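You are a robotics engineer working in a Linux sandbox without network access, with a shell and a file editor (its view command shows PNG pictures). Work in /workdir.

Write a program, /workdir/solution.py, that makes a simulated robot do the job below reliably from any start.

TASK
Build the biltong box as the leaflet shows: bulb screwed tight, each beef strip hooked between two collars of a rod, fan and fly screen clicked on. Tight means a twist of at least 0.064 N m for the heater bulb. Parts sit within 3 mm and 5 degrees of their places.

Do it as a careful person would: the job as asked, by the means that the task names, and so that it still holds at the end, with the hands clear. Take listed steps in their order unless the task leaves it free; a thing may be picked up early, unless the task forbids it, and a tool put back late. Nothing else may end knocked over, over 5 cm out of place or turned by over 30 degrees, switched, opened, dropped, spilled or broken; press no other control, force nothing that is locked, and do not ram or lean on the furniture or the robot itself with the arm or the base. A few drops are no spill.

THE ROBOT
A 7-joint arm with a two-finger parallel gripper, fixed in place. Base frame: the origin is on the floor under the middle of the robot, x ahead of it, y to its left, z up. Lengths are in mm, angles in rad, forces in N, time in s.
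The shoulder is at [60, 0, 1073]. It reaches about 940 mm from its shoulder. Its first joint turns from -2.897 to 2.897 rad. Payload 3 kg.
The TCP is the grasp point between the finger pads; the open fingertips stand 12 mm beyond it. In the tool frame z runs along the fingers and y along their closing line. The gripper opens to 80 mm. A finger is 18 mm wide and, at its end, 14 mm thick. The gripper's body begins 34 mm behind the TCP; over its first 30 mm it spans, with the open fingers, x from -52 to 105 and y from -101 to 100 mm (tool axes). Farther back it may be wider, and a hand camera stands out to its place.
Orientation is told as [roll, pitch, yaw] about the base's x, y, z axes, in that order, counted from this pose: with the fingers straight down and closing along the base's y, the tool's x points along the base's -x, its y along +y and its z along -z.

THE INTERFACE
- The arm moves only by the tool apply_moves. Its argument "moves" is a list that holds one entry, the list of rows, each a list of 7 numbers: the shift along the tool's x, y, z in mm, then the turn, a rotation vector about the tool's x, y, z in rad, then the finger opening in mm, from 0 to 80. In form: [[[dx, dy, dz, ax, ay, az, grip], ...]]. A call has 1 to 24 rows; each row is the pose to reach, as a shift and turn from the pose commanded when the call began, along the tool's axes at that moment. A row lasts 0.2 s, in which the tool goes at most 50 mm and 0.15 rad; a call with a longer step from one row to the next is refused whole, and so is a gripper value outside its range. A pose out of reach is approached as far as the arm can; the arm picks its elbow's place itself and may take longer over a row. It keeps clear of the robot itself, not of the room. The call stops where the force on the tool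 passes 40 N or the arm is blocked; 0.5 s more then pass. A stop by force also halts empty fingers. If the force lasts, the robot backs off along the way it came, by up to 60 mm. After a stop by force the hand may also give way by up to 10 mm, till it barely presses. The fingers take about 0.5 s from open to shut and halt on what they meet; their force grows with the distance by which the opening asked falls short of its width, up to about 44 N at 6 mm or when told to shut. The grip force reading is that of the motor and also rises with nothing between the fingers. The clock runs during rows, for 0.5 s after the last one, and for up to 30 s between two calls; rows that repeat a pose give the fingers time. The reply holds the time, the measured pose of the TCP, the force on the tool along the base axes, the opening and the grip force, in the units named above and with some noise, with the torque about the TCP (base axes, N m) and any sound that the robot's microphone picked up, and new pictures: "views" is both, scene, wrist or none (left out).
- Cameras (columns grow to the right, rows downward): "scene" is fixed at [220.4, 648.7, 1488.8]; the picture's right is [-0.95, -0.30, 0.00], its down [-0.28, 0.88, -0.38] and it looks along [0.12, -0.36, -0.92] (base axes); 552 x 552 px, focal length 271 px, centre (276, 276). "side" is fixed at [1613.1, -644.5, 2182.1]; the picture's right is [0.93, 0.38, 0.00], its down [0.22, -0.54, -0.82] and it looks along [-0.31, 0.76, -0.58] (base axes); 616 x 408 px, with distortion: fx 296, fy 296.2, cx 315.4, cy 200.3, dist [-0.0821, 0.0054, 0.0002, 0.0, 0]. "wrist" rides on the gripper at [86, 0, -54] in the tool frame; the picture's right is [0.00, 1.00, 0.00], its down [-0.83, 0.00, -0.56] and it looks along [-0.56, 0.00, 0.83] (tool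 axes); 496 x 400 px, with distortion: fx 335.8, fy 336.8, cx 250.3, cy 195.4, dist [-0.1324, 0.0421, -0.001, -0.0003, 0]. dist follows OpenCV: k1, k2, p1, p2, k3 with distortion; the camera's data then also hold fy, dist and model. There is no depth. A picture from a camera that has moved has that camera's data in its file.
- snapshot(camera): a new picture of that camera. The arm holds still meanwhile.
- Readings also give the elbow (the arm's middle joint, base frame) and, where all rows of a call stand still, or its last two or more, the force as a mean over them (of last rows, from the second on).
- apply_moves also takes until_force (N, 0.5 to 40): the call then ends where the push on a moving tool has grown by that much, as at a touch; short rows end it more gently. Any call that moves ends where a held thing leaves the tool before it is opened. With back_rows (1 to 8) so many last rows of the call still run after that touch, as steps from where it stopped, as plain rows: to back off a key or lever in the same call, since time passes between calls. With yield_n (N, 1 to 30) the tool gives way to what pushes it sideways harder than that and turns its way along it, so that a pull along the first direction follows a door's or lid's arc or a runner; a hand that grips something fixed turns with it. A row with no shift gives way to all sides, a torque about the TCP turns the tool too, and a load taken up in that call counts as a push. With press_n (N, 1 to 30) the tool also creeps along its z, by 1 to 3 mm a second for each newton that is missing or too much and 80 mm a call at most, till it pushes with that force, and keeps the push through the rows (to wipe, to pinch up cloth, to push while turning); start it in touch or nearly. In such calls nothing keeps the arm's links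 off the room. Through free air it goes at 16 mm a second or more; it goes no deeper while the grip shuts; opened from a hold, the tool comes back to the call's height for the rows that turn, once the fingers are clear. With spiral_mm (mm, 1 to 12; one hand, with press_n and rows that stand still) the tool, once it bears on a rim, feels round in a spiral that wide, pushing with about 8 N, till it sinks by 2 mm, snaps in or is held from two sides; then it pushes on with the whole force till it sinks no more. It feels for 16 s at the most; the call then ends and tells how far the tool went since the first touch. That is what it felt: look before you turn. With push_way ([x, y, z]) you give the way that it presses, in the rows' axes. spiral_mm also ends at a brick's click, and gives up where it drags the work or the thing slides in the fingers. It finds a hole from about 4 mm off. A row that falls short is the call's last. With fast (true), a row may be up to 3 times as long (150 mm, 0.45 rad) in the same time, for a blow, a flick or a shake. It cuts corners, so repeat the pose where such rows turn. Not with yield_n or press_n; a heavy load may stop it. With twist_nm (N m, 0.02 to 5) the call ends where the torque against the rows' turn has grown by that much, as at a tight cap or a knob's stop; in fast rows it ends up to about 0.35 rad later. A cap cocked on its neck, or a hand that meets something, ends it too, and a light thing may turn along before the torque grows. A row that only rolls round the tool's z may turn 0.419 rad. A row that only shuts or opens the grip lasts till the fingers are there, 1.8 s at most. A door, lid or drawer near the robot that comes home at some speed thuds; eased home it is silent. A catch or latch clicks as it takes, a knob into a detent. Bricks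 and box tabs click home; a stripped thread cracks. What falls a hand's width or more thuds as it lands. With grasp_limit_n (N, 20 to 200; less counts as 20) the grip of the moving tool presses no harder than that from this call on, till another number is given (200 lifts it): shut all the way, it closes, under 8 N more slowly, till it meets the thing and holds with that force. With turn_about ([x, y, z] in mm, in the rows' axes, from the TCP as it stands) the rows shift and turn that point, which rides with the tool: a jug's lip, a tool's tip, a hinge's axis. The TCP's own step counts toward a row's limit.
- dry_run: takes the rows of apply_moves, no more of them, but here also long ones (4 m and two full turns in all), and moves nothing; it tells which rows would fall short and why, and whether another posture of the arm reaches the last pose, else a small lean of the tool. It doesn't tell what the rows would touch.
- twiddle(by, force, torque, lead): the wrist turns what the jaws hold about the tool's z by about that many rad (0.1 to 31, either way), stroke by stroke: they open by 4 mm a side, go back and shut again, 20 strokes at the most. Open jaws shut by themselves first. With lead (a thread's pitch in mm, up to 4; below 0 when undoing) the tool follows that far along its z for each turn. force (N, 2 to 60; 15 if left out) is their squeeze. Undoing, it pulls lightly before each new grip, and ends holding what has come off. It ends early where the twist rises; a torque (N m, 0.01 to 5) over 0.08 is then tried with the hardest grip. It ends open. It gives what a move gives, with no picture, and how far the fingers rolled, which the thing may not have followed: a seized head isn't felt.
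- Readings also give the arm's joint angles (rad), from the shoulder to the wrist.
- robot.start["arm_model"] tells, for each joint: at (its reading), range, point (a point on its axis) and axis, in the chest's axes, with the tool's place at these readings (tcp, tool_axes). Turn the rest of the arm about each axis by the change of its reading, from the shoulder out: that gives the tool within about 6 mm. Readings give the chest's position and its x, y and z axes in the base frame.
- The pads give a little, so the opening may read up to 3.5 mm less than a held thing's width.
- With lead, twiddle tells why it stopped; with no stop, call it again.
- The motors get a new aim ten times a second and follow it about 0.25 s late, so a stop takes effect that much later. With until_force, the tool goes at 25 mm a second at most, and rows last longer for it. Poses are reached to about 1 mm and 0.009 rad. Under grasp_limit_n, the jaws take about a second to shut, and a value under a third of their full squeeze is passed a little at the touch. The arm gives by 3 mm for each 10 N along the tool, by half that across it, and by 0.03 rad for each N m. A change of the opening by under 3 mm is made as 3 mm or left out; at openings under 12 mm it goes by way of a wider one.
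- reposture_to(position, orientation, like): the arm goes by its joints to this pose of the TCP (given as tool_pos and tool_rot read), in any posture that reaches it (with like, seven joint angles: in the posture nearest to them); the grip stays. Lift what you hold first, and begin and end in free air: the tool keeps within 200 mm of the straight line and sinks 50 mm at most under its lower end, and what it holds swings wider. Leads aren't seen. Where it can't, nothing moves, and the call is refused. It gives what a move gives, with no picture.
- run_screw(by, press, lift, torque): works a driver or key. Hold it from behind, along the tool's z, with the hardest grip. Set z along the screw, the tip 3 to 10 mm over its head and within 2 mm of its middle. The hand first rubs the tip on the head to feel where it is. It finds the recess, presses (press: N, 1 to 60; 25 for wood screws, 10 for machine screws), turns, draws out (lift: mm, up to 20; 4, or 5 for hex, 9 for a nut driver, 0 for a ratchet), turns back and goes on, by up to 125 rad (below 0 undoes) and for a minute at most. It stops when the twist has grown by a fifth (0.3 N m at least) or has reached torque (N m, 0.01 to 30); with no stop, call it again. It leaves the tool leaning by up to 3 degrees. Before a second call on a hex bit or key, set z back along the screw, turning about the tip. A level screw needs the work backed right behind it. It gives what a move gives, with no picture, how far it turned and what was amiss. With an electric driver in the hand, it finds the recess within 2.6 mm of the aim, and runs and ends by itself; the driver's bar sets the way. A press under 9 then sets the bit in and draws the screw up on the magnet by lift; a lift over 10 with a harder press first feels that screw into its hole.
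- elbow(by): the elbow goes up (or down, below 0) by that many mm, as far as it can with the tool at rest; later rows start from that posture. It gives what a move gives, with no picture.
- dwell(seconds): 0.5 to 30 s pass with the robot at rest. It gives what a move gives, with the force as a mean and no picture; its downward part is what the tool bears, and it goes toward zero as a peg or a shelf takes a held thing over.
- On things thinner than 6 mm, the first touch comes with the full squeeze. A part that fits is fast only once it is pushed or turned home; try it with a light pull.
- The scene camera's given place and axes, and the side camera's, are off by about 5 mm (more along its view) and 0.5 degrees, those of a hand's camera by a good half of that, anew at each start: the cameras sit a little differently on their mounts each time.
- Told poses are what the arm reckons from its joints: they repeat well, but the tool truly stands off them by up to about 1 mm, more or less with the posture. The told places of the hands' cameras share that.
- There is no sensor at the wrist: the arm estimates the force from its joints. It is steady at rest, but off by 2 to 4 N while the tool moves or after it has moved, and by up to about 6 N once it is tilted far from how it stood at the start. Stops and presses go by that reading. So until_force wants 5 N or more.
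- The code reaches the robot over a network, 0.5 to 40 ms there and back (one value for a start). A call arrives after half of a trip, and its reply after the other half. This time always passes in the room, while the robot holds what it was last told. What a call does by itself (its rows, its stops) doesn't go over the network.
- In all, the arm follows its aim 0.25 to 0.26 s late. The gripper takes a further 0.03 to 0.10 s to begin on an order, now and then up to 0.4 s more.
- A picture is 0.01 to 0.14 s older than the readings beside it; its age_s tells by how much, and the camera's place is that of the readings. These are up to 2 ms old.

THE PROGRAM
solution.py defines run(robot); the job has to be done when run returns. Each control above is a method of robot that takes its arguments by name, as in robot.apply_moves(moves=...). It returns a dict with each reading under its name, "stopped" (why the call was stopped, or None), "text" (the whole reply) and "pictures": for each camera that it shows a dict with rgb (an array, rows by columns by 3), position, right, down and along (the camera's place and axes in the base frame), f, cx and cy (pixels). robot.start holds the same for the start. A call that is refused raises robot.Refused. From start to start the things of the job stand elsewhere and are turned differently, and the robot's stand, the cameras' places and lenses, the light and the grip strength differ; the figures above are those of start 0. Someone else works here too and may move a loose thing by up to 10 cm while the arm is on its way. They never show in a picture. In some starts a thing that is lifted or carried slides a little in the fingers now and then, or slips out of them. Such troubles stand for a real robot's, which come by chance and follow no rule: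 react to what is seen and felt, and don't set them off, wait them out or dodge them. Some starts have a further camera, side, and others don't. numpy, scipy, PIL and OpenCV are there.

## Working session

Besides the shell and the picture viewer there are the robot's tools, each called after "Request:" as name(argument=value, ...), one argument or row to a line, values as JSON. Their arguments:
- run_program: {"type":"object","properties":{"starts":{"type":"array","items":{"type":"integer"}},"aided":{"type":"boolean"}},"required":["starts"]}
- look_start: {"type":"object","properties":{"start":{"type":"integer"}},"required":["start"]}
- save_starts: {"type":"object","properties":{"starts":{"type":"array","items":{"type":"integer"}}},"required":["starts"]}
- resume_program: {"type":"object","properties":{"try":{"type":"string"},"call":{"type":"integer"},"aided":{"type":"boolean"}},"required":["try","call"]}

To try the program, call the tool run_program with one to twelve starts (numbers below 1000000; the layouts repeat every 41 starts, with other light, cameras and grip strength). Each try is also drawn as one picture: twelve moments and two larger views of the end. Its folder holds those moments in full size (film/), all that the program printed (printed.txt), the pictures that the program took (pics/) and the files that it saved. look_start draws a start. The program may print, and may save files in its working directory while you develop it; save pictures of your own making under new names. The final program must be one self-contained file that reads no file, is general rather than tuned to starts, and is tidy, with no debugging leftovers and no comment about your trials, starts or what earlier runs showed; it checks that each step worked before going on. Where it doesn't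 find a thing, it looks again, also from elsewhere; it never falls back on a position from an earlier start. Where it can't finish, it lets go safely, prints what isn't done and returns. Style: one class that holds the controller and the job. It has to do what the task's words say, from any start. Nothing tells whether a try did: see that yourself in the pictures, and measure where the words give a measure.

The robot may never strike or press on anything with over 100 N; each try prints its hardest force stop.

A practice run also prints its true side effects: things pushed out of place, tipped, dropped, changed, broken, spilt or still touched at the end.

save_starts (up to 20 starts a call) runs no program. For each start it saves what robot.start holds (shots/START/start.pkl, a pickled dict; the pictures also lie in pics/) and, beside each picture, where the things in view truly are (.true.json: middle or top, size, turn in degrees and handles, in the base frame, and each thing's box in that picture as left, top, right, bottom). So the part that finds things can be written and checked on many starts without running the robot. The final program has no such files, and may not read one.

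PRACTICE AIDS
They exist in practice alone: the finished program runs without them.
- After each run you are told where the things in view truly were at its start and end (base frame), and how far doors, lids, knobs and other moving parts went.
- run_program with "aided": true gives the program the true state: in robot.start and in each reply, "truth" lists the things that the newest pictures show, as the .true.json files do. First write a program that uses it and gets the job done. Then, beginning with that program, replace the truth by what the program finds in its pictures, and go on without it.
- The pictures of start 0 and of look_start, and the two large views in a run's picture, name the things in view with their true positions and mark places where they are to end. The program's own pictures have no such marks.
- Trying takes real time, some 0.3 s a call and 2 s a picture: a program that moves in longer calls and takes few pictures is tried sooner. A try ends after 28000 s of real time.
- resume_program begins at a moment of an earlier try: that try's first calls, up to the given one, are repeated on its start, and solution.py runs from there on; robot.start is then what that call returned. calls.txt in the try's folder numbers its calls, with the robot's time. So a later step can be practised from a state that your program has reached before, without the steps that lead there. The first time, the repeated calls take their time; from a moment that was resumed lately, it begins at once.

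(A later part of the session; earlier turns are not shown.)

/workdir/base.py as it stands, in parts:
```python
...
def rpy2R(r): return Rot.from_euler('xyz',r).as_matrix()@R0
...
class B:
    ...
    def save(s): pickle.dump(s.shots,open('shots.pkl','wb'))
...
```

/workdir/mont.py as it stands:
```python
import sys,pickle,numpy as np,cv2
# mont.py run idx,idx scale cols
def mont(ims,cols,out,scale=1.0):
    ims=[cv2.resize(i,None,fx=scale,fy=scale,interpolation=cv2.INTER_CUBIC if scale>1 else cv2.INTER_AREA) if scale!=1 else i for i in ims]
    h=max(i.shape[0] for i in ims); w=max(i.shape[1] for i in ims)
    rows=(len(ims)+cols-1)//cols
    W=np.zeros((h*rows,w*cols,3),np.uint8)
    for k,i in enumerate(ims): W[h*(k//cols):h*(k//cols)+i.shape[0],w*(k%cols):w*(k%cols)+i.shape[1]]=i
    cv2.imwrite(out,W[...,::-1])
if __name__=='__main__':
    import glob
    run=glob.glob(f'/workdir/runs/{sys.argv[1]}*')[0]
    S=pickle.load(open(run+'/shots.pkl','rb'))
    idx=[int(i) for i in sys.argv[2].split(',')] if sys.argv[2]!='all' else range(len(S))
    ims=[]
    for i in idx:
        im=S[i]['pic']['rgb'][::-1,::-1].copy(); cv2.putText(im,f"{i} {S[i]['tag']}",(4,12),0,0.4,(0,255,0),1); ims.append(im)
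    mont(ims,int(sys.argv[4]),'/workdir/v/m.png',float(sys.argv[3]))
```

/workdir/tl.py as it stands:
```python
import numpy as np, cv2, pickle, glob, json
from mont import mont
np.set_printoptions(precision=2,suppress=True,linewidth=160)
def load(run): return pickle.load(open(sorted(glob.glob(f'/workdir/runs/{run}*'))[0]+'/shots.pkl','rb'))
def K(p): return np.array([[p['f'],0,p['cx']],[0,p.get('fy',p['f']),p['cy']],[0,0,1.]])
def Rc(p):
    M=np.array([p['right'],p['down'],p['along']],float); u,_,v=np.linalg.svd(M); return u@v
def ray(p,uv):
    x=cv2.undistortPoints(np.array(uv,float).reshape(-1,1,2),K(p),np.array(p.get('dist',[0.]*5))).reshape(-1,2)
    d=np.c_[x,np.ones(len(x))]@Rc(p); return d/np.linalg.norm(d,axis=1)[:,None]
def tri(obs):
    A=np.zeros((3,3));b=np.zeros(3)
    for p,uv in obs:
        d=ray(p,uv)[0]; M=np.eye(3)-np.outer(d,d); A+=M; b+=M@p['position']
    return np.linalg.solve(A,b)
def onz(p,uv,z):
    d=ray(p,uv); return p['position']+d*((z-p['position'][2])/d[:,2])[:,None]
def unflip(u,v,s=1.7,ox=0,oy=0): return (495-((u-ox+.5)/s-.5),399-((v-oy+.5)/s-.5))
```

Request:
run_program(
  starts=[9],
  aided=true,
)

```text
start 9: the program ran to its end; ended at 108 s after 91 calls; force stops 0; side effects: none; picture: runs/006_start9/film.png
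truly, at the start (base frame, mm): biltong box frame middle [490.0, 347.0, 852.0], turned -51.0 degrees; drip plate middle [626.0, 209.0, 749.0], turned 47.0 degrees; notched end panel middle [340.0, 519.0, 852.0], turned -15.0 degrees; notched end panel middle [350.0, 558.0, 852.0], turned -15.0 degrees; clear front panel middle [361.0, 596.0, 852.0], turned -15.0 degrees; white back panel middle [372.0, 635.0, 852.0], turned -15.0 degrees; hanging rod middle [313.0, 217.0, 758.0], turned -28.0 degrees; hanging rod middle [330.0, 248.0, 758.0], turned -28.0 degrees; hanging rod middle [347.0, 280.0, 758.0], turned -28.0 degrees; hooked beef strip middle [656.0, 48.0, 828.0], turned 50.0 degrees; hooked beef strip middle [679.0, 76.0, 828.0], turned 50.0 degrees; hooked beef strip middle [703.0, 104.0, 828.0], turned 50.0 degrees; hooked beef strip middle [727.0, 133.0, 828.0], turned 50.0 degrees; hooked beef strip middle [750.0, 161.0, 828.0], turned 50.0 degrees; hooked beef strip middle [774.0, 190.0, 828.0], turned 50.0 degrees; biltong box lid middle [161.0, 476.0, 754.0], turned -44.0 degrees
truly, at the end (base frame, mm): biltong box frame middle [490.0, 347.0, 852.0], turned -51.0 degrees; drip plate middle [626.0, 209.0, 749.0], turned 47.0 degrees; notched end panel middle [342.0, 523.0, 852.0], turned -15.0 degrees; notched end panel middle [350.0, 558.0, 852.0], turned -15.0 degrees; clear front panel middle [361.0, 596.0, 852.0], turned -15.0 degrees; white back panel middle [372.0, 635.0, 852.0], turned -15.0 degrees; hanging rod middle [313.0, 217.0, 758.0], turned -28.0 degrees; hanging rod middle [330.0, 248.0, 758.0], turned -28.0 degrees; hanging rod middle [347.0, 280.0, 758.0], turned -28.0 degrees; hooked beef strip middle [656.0, 48.0, 828.0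], turned 50.0 degrees; hooked beef strip middle [679.0, 76.0, 828.0], turned 50.0 degrees; hooked beef strip middle [703.0, 104.0, 828.0], turned 50.0 degrees; hooked beef strip middle [727.0, 133.0, 828.0], turned 50.0 degrees; hooked beef strip middle [750.0, 161.0, 828.0], turned 50.0 degrees; hooked beef strip middle [774.0, 190.0, 828.0], turned 50.0 degrees; biltong box lid middle [161.0, 476.0, 754.0], turned -44.0 degrees
no ik panel
no ik rods
```

```bash
cd /workdir; python3 mont.py 006 0,1,4,5,6,7 1.6 2; cp v/m.png v/a.png;  python3 mont.py 006 8,9,10,11,12,13 1.6 2; cp v/m.png v/b.png; python3 mont.py 006 14,15,16,17,18,19,20,21,22 1.35 3
```

```text
(no output)
```

View /workdir/v/a.png

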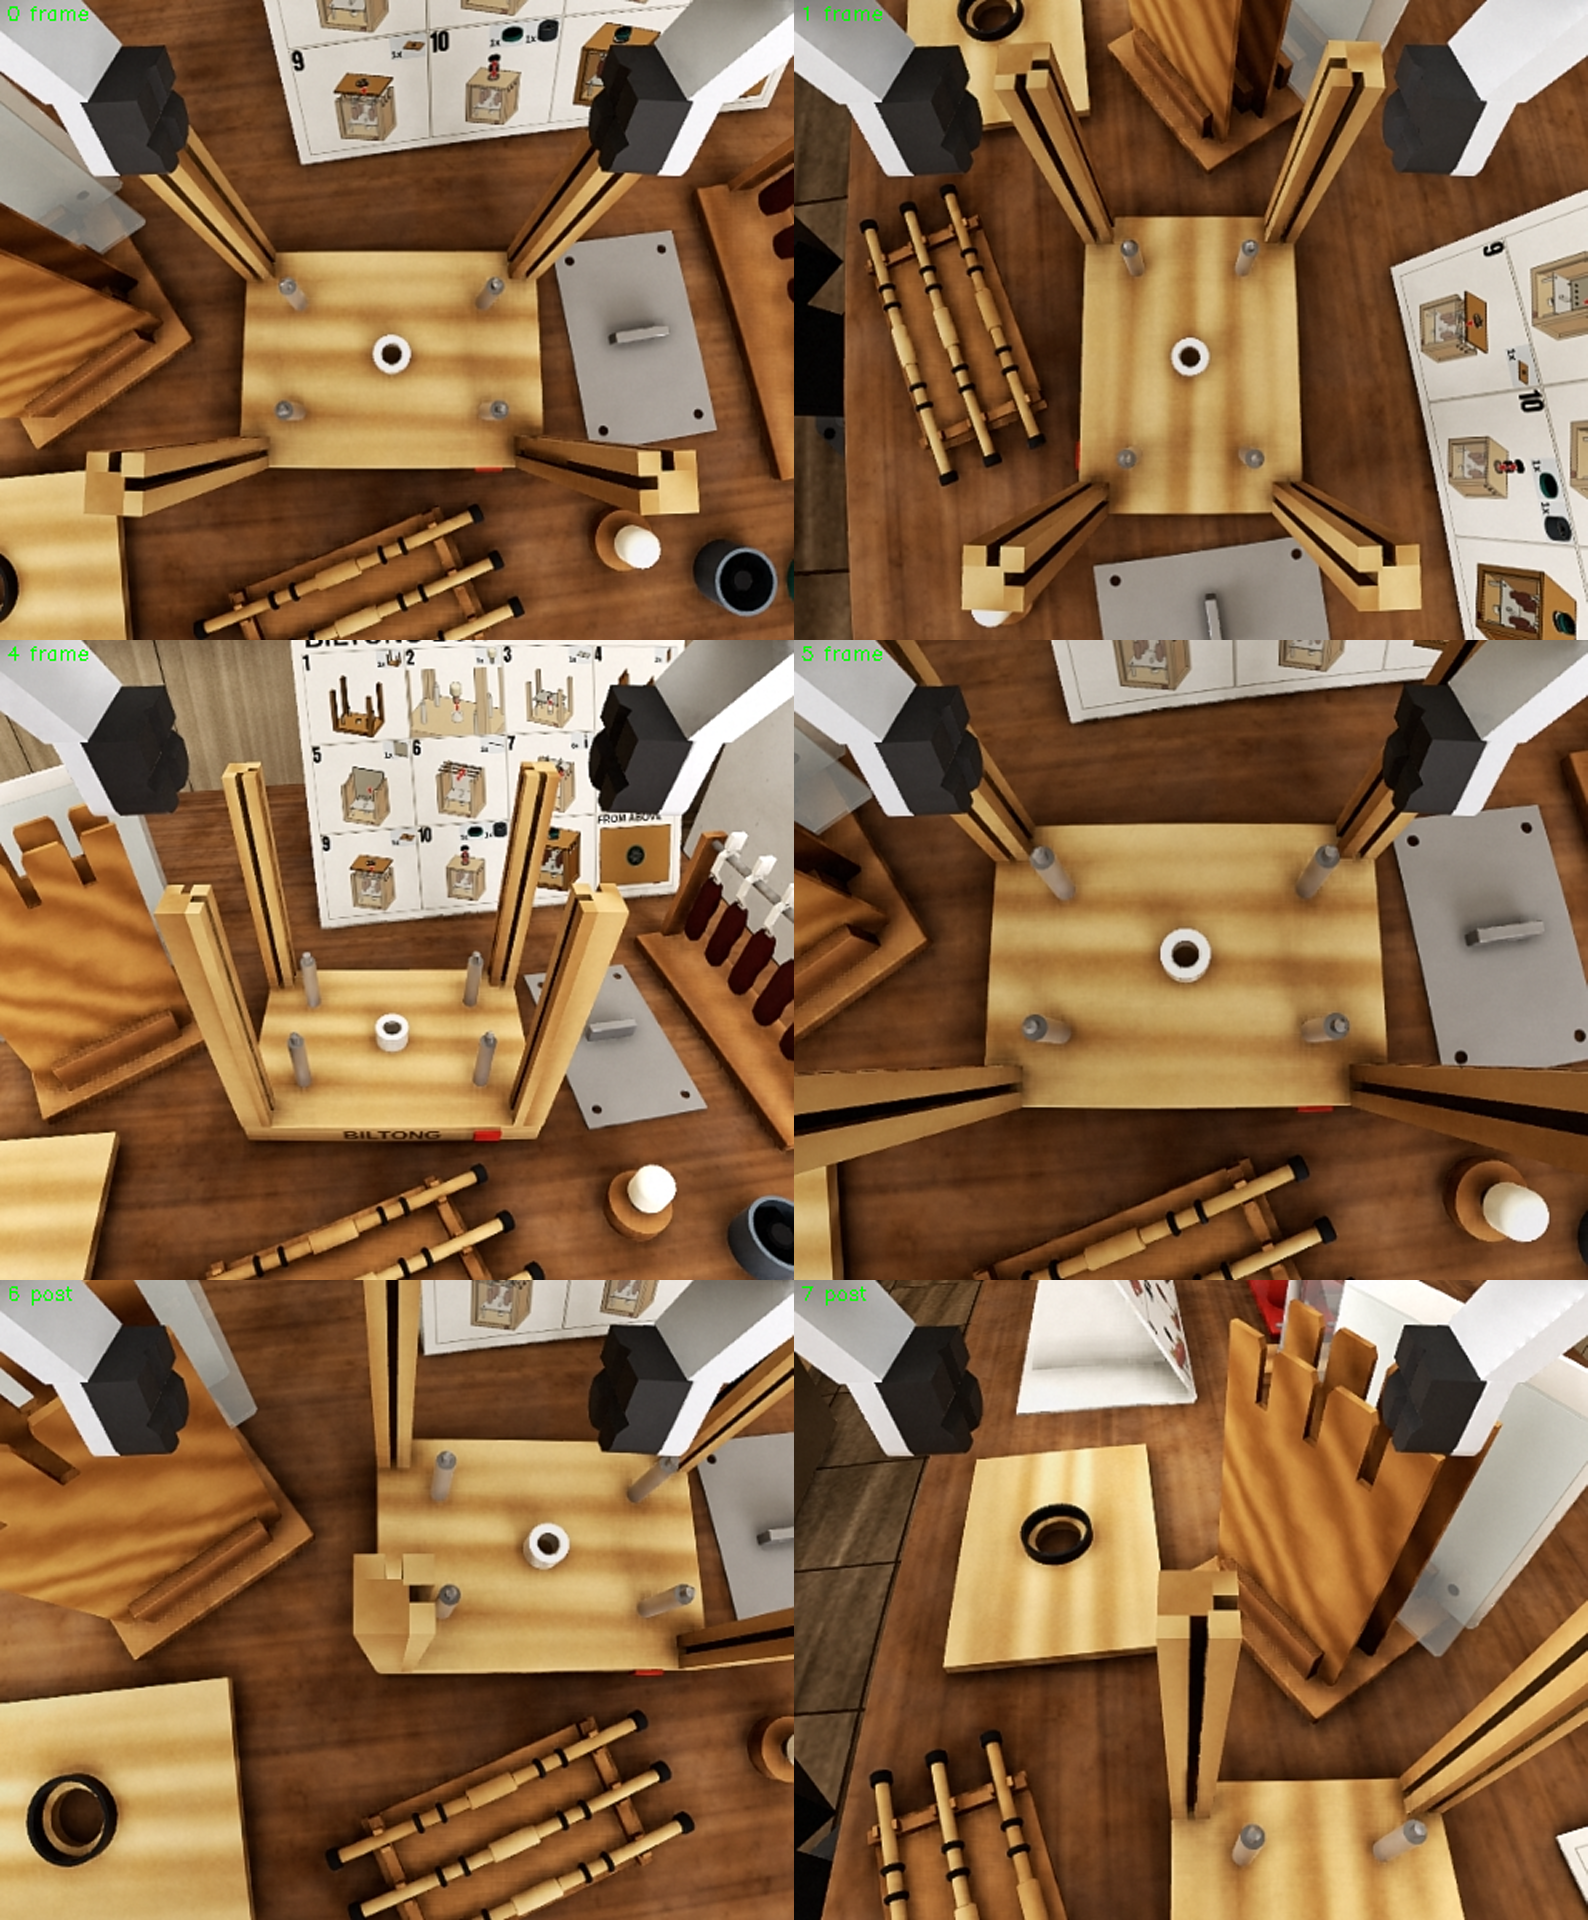

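View /workdir/v/b.png

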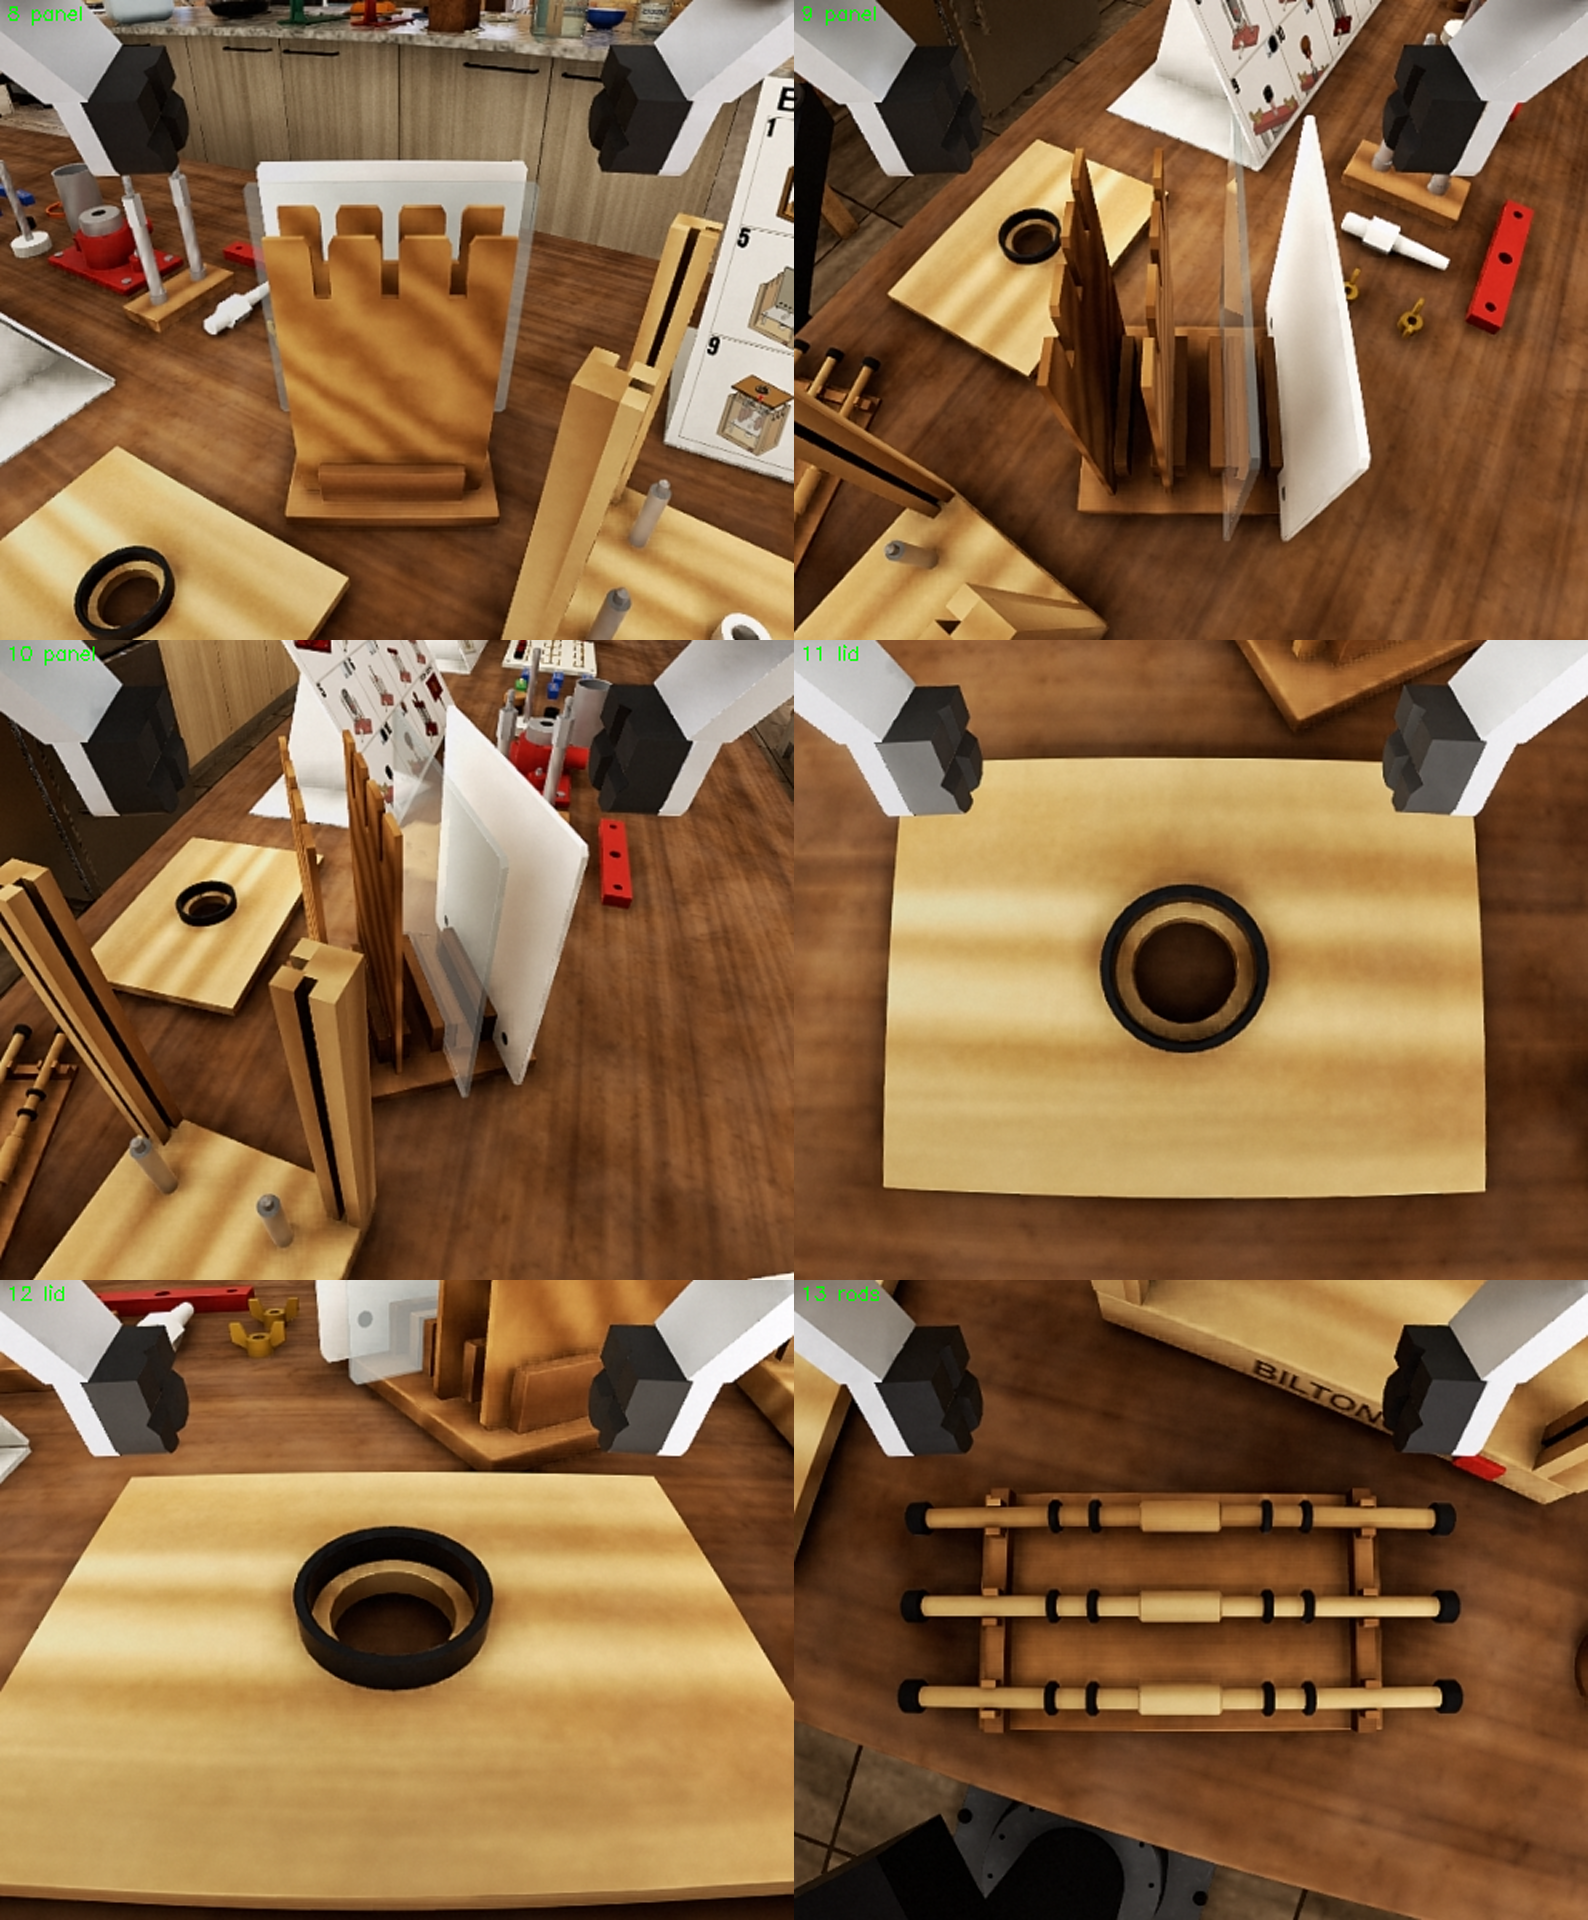

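View /workdir/v/m.png

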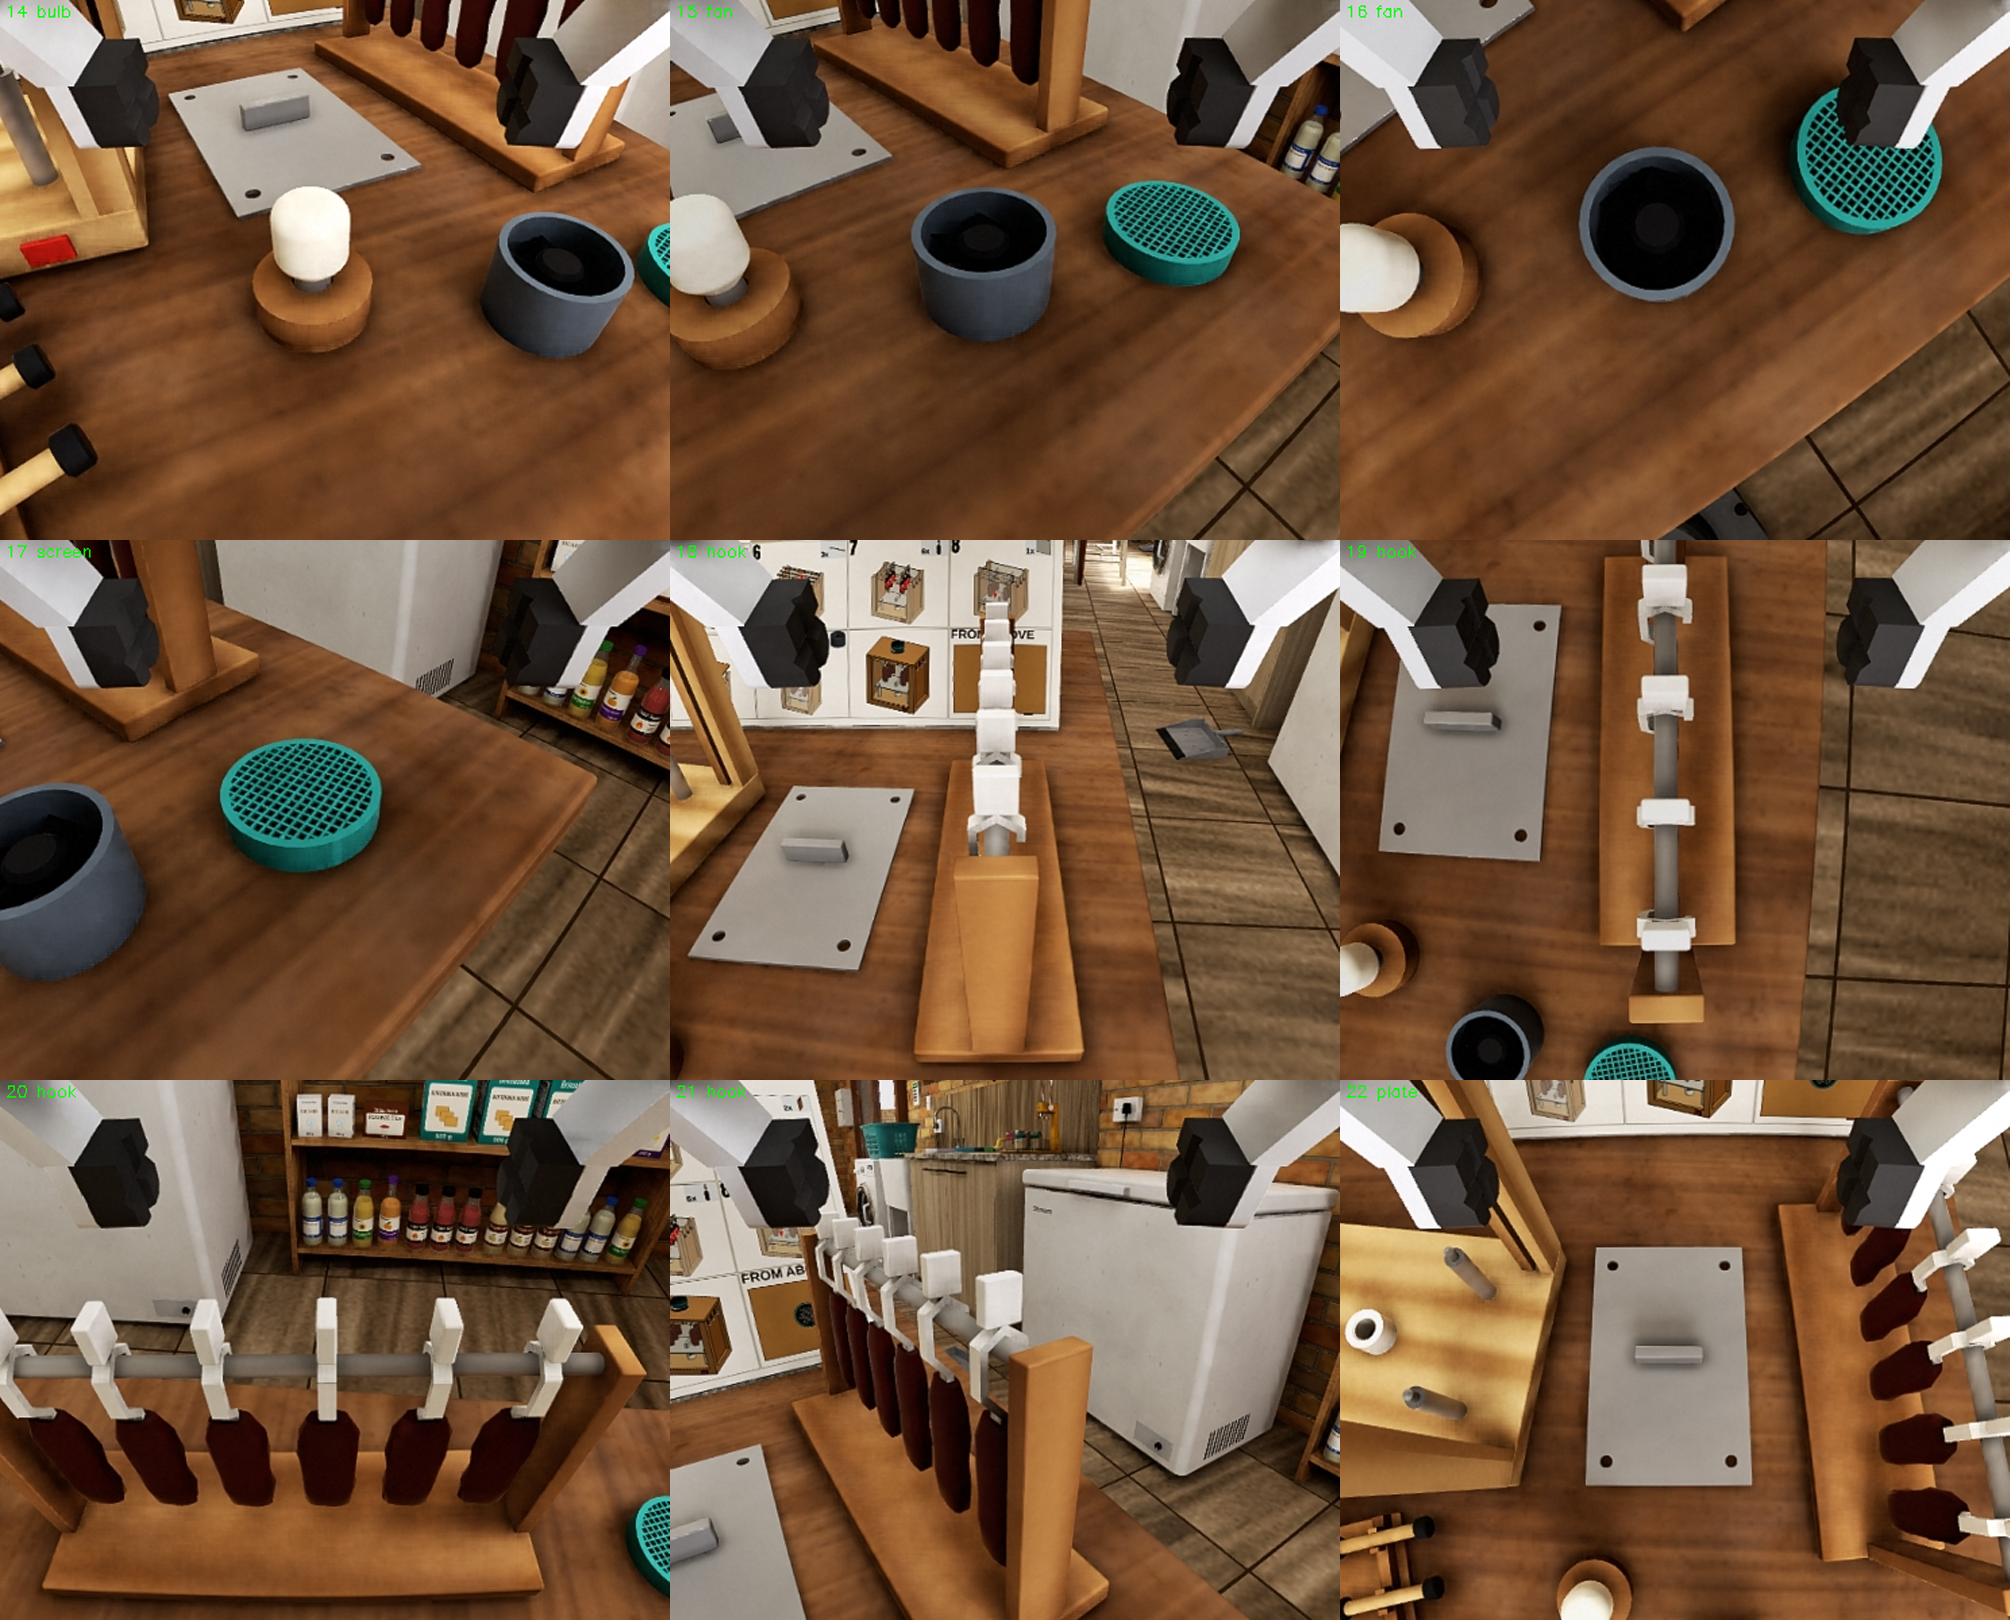

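```bash
cd /workdir; python3 -c "import cv2,scipy,numpy;print(cv2.__version__,scipy.__version__,numpy.__version__,hasattr(cv2,'SIFT_create'))"; cat > ba.py <<'E'
from tl import *
from base import rpy2R
from scipy.spatial.transform import Rotation as Rot
from scipy.optimize import least_squares
def feats(p):
    g=cv2.cvtColor(p['rgb'],cv2.COLOR_RGB2GRAY); g=cv2.resize(g,None,fx=2,fy=2,interpolation=cv2.INTER_CUBIC)
    m=np.full(g.shape,255,np.uint8); m[560:,:260]=0; m[560:,730:]=0
    k,d=cv2.SIFT_create(3000,contrastThreshold=0.015,enable_precise_upscale=True).detectAndCompute(g,m)
    uv=(np.array([x.pt for x in k])+.5)/2-.5
    x=cv2.undistortPointsIter(uv.reshape(-1,1,2),K(p),p['dist'],None,None,(3,30,1e-6)).reshape(-1,2) if hasattr(cv2,'undistortPointsIter') else cv2.undistortPoints(uv.reshape(-1,1,2),K(p),p['dist']).reshape(-1,2)
    x=np.c_[x,np.ones(len(x))]
    return x/np.linalg.norm(x,axis=1)[:,None],d
def corr(p,x):
    R=Rc(p); return p['position']+R.T@x[:3], Rot.from_rotvec(x[3:6]/300).as_matrix()@R
def calib(S):
    P=[s['pic'] for s in S]; F=[feats(p) for p in P]; pairs=[]
    bf=cv2.BFMatcher()
    def epi(x,i,j,a,b):
        c1,R1=corr(P[i],x);c2,R2=corr(P[j],x); a=a@R1;b=b@R2; t=c2-c1
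        n1=np.cross(t,a);n2=np.cross(t,b)
        return 336*np.sum(n1*b,1)/np.sqrt((n1**2).sum(1)+(n2**2).sum(1))
    for i in range(len(P)):
        for j in range(i):
            m=[a for a,b in bf.knnMatch(F[i][1],F[j][1],k=2) if a.distance<0.7*b.distance]
            if len(m)<10: continue
            a=F[i][0][[q.queryIdx for q in m]];b=F[j][0][[q.trainIdx for q in m]]
            ok=np.abs(epi(np.zeros(6),i,j,a,b))<6
            if ok.sum()>=10: pairs.append((i,j,a[ok],b[ok]))
    f=lambda x:np.concatenate([epi(x,*p) for p in pairs])
    r=least_squares(f,np.zeros(6),loss='cauchy',f_scale=1.0)
    r=least_squares(f,r.x,loss='cauchy',f_scale=0.4)
    print(len(pairs),len(r.fun),'before',np.median(np.abs(f(np.zeros(6)))),'after',np.median(np.abs(r.fun)),r.x)
    print([(i,j,len(a),round(float(np.median(epi(r.x,i,j,a,b))),2)) for i,j,a,b in pairs][:40])
    return r.x
if __name__=='__main__':
    import sys
    S=load(sys.argv[1]); x=calib(S)
    for s in S[:3]:
        R=rpy2R(s['tool_rot']); print(R.T@(s['pic']['position']-s['tool_pos']), (Rc(s['pic'])@R).round(4).tolist())
    np.save(f'cal_{sys.argv[1]}.npy',x)
E
python3 ba.py 006; python3 ba.py 005
```

```text
4.12.0 1.16.1 2.3.5 True
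66 3298 before 0.5009719523690481 after 0.2921089443989439 [-0.63  1.25  2.23 -1.76 -0.1  -0.31]
[(1, 0, 241, -0.23), (2, 0, 107, 0.17), (2, 1, 125, 0.16), (3, 0, 236, 0.2), (3, 1, 216, -0.01), (3, 2, 169, 0.16), (4, 0, 53, -0.16), (4, 1, 59, -0.29), (4, 2, 11, 0.01), (4, 3, 55, 0.1), (5, 0, 142, -0.09), (5, 1, 57, -0.24), (5, 2, 68, -0.07), (5, 3, 72, 0.22), (5, 4, 10, 0.42), (6, 0, 98, -0.32), (6, 1, 42, -0.47), (6, 2, 70, -0.08), (6, 3, 89, -0.23), (6, 4, 19, -0.36), (6, 5, 88, -0.04), (7, 0, 60, -0.1), (7, 1, 46, -0.21), (7, 2, 29, -0.07), (7, 3, 54, 0.24), (7, 4, 10, 0.4), (7, 5, 45, 0.47), (7, 6, 35, -0.24), (8, 0, 58, -0.03), (8, 1, 54, -0.3), (8, 2, 13, -0.01), (8, 3, 54, 0.09), (8, 4, 45, -0.04), (8, 5, 21, 0.41), (8, 6, 45, -0.25), (9, 3, 10, -0.72), (9, 6, 13, -0.11), (9, 7, 19, -0.32), (10, 1, 11, 0.46), (10, 2, 18, 0.17)]
[ 86.74  -0.25 -54.01] [[-0.0, 1.0, -0.0005], [-0.827, -0.0003, -0.5622], [-0.5622, 0.0004, 0.827]]
[ 86.6    0.38 -53.74] [[0.0005, 1.0, 0.0018], [-0.8268, 0.0014, -0.5625], [-0.5625, -0.0012, 0.8268]]
[ 85.59   0.64 -54.53] [[0.0005, 1.0, 0.0007], [-0.8277, 0.0008, -0.5612], [-0.5612, -0.0003, 0.8277]]
350 50196 before 0.43177405524072676 after 0.23300403031925418 [-0.61 -0.5   3.12  0.31 -0.95 -1.25]
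[(1, 0, 299, -0.18), (2, 0, 217, -0.35), (2, 1, 554, -0.08), (3, 0, 490, -0.05), (3, 1, 275, 0.17), (3, 2, 303, -0.07), (4, 0, 387, -0.01), (4, 1, 298, 0.14), (4, 2, 271, -0.09), (4, 3, 520, 0.05), (5, 0, 150, -0.25), (5, 1, 383, 0.08), (5, 2, 438, 0.06), (5, 3, 227, 0.03), (5, 4, 289, -0.01), (6, 0, 84, 0.4), (6, 1, 92, 0.37), (6, 2, 97, 0.15), (6, 3, 120, 0.32), (6, 4, 148, 0.26), (6, 5, 132, 0.15), (7, 0, 136, 0.03), (7, 1, 125, 0.35), (7, 2, 176, 0.2), (7, 3, 198, 0.04), (7, 4, 239, -0.01), (7, 5, 158, 0.14), (7, 6, 361, 0.15), (8, 0, 49, 0.06), (8, 1, 47, 0.45), (8, 2, 42, 0.33), (8, 3, 66, 0.12), (8, 4, 78, 0.04), (8, 5, 77, 0.26), (8, 6, 308, 0.01), (8, 7, 285, 0.08), (9, 0, 135, -0.15), (9, 1, 173, 0.11), (9, 2, 143, 0.02), (9, 3, 130, -0.25)]
[ 86.59   0.01 -54.15] [[0.0016, 1.0, 0.0008], [-0.8271, 0.0018, -0.5621], [-0.5621, 0.0003, 0.8271]]
[ 86.59  -0.21 -54.46] [[0.0016, 1.0, 0.0016], [-0.8281, 0.0022, -0.5606], [-0.5606, -0.0004, 0.8281]]
[ 86.54   0.05 -54.29] [[-0.0007, 1.0, 0.0003], [-0.8278, -0.0004, -0.5611], [-0.5611, -0.0006, 0.8278]]
```

```bash
cd /workdir; cat >> tl.py <<'E'
def calibrated(run):
    from scipy.spatial.transform import Rotation as Rot
    S=load(run); x=np.load(f'/workdir/cal_{run}.npy'); out=[]
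    for s in S:
        p=dict(s['pic']); R=Rc(p); p['position']=p['position']+R.T@x[:3]; R=Rot.from_rotvec(x[3:6]/300).as_matrix()@R
        p['right'],p['down'],p['along']=R; out.append(p)
    return out
def proj(p,X):
    c=(np.asarray(X,float)-p['position'])@Rc(p).T; x=c[...,0]/c[...,2];y=c[...,1]/c[...,2]
    k1,k2,p1,p2,k3=p.get('dist',[0]*5); r2=x*x+y*y; g=1+k1*r2+k2*r2*r2
    return np.stack([p['f']*(x*g+2*p1*x*y+p2*(r2+2*x*x))+p['cx'],p.get('fy',p['f'])*(y*g+p1*(r2+2*y*y)+2*p2*x*y)+p['cy']],-1)
def Rz(d):
    a=np.radians(d); return np.array([[np.cos(a),-np.sin(a),0],[np.sin(a),np.cos(a),0],[0,0,1]])
def rect(p,o,eu,ev,ur,vr,size=480,tick=5,gain=1.0,tag=''):
    s=size/max(ur[1]-ur[0],vr[1]-vr[0]); W=int((ur[1]-ur[0])*s);H=int((vr[1]-vr[0])*s)
    u=ur[0]+np.arange(W)/s; v=vr[1]-np.arange(H)/s
    X=np.array(o,float)+u[None,:,None]*np.array(eu)+v[:,None,None]*np.array(ev)
    m=proj(p,X).astype(np.float32); im=cv2.remap(p['rgb'],m[...,0],m[...,1],cv2.INTER_CUBIC)
    im=(255*(im/255.)**(1/gain)).astype(np.uint8)
    for a in np.arange(np.ceil(ur[0]/tick)*tick,ur[1],tick):
        for b in np.arange(np.ceil(vr[0]/tick)*tick,vr[1],tick):
            cv2.circle(im,(int(round((a-ur[0])*s)),int(round((vr[1]-b)*s))),1,(0,120,255),-1)
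        if round(a/tick)%2==0: cv2.putText(im,f'{a:.0f}',(int((a-ur[0])*s)-8,H-3),0,0.38,(0,255,0),1)
    for b in np.arange(np.ceil(vr[0]/tick)*tick,vr[1],tick):
        if round(b/tick)%2==0: cv2.putText(im,f'{b:.0f}',(0,int((vr[1]-b)*s)+4),0,0.38,(0,255,0),1)
    cv2.putText(im,tag,(30,12),0,0.45,(0,255,255),1)
    return im
E
python3 - <<'E'
from tl import *
P=calibrated('006')
def U(k,u,v,col,row,s=1.6): return (P[k],unflip(u,v,s,col*round(496*s),row*round(400*s)))
R=Rz(-51); o=np.array([490,347,0])
def L(X): return (X-o)@R
print('socket',L(tri([U(0,391,354,0,0),U(1,1190,356,1,0),U(4,392,1027,0,1),U(5,1185,954,1,1),U(6,548,1546,0,2)])))
print('pin',L(tri([U(0,287,286,0,0),U(1,1251,247,1,0),U(4,306,954,0,1),U(5,1041,853,1,1)])))
print('post corner',L(tri([U(0,84,513,0,0),U(4,156,907,0,1),U(6,354,1635,0,2)])))
print('post corner',L(tri([U(0,698,512,0,0),U(1,963,608,1,0),U(4,629,906,0,1)])))
print('base corner',L(tri([U(0,268,466,0,0),U(4,273,1125,0,1),U(5,1022,1106,1,1)])))
ims=[rect(P[6],o+[0,0,964],R[:,0],R[:,1],(-118,-80),(-88,-50),tick=2),rect(P[7],o+[0,0,964],R[:,0],R[:,1],(-118,-80),(-88,-50),tick=2),rect(P[1],o+[0,0,964],R[:,0],R[:,1],(80,118),(50,88),tick=2),
rect(P[7],o+R@[-88,0,0],R[:,1],R[:,2],(-88,-50),(930,968),tick=2),rect(P[4],o+R@[0,-80,0],R[:,0],R[:,2],(40,120),(730,810)),rect(P[4],o+R@[0,-38,0],R[:,0],R[:,2],(-20,90),(740,850))]
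mont(ims,3,'v/m.png')
E
```

```text
socket [  0.58   0.39 778.31]
pin [-66.39  39.99 821.19]
post corner [-108.16  -79.08  966.72]
post corner [109.65 -77.99 966.3 ]
base corner [-86.91 -78.8  764.77]
```

View /workdir/v/m.png

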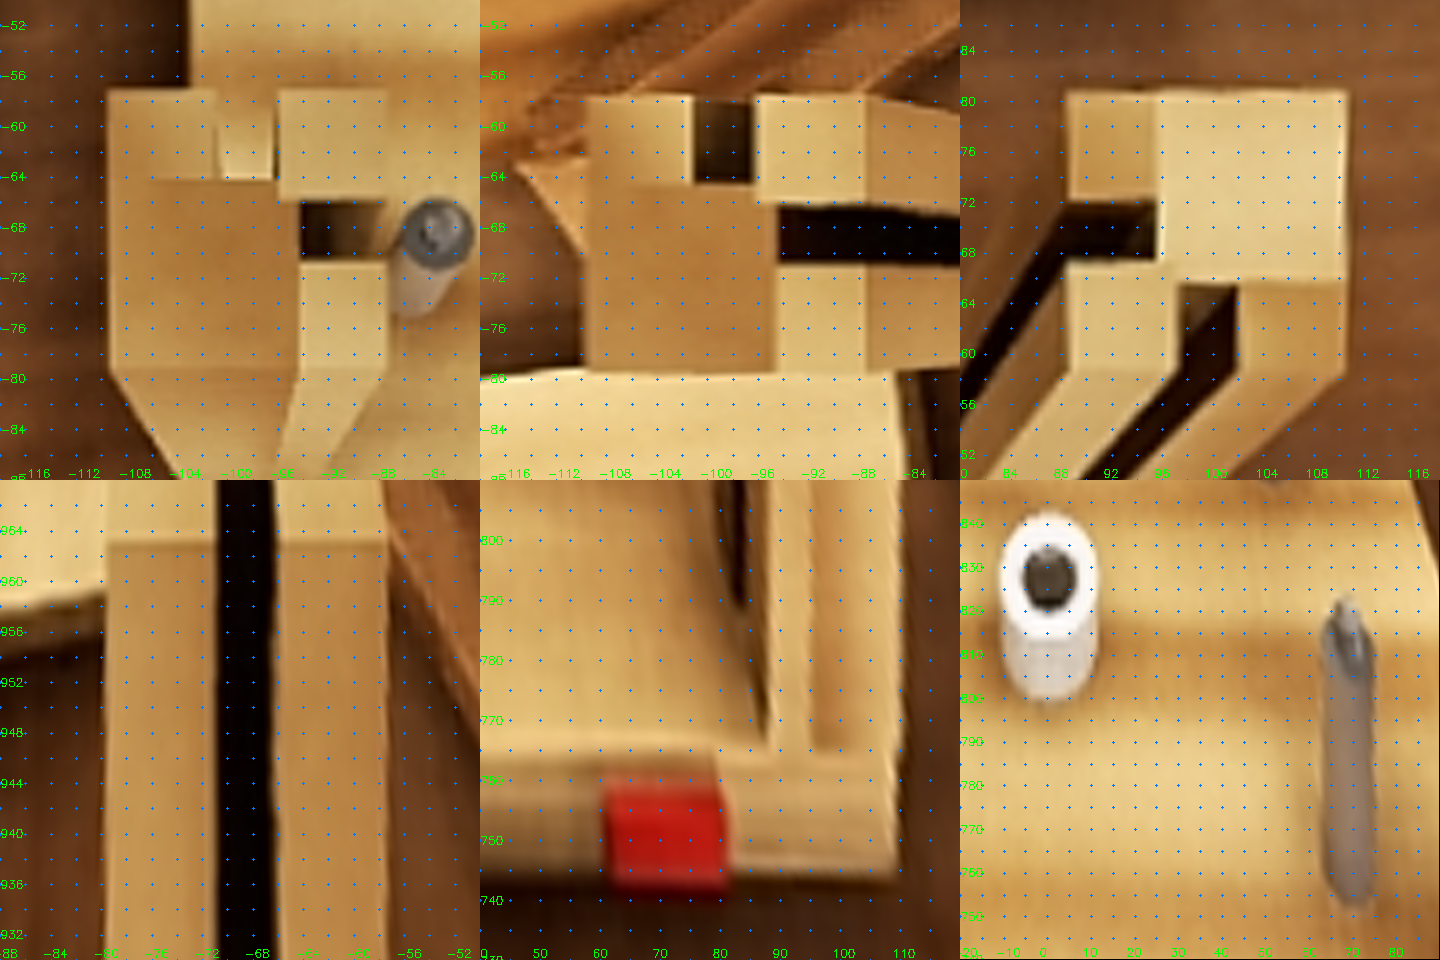

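```bash
cd /workdir; python3 - <<'E'
from tl import *
P=calibrated('006')
Z=np.array([0,0,1.])
ims=[]
R=Rz(-15); o=np.array([341,521,0])
ims.append(rect(P[8],o+R@[0,-2,0],R[:,0],Z,(-70,10),(890,970),tag='end panel'))
ims.append(rect(P[8],o+R@[0,-12,0],R[:,0],Z,(-90,10),(720,820),tag='rack'))
ims.append(rect(P[9],o+R@[64.5,0,0],R[:,1],Z,(-30,140),(720,890),tick=10,tag='rack side',gain=1.5))
R=Rz(-28); o=np.array([330,248,0])
ims.append(rect(P[13],o+[0,0,758],R[:,0],R[:,1],(-5,120),(-62,62),tag='rods'))
R=Rz(50); o=np.array([703,104,0])
ims.append(rect(P[20],o+R@[0,3,0],-R[:,0],Z,(-45,45),(810,900),tag='hook side'))
o=np.array([656,48,0])
ims.append(rect(P[21],o+R@[-3,0,0],-R[:,1],Z,(-30,30),(835,895),tick=2,tag='hook face'))
o=np.array([679,76,0])
ims.append(rect(P[19],o+[0,0,888],R[:,0],R[:,1],(-20,20),(-20,20),tick=2,tag='hook top'))
R=Rz(47); o=np.array([626,209,0])
ims.append(rect(P[22],o+[0,0,742],R[:,0],R[:,1],(-10,90),(-40,60),tag='plate'))
R=Rz(-44); o=np.array([161,476,0])
ims.append(rect(P[11],o+[0,0,768],R[:,0],R[:,1],(-35,35),(-35,35),tag='lid',gain=2))
mont(ims,3,'v/m.png')
E
```

```text
(no output)
```

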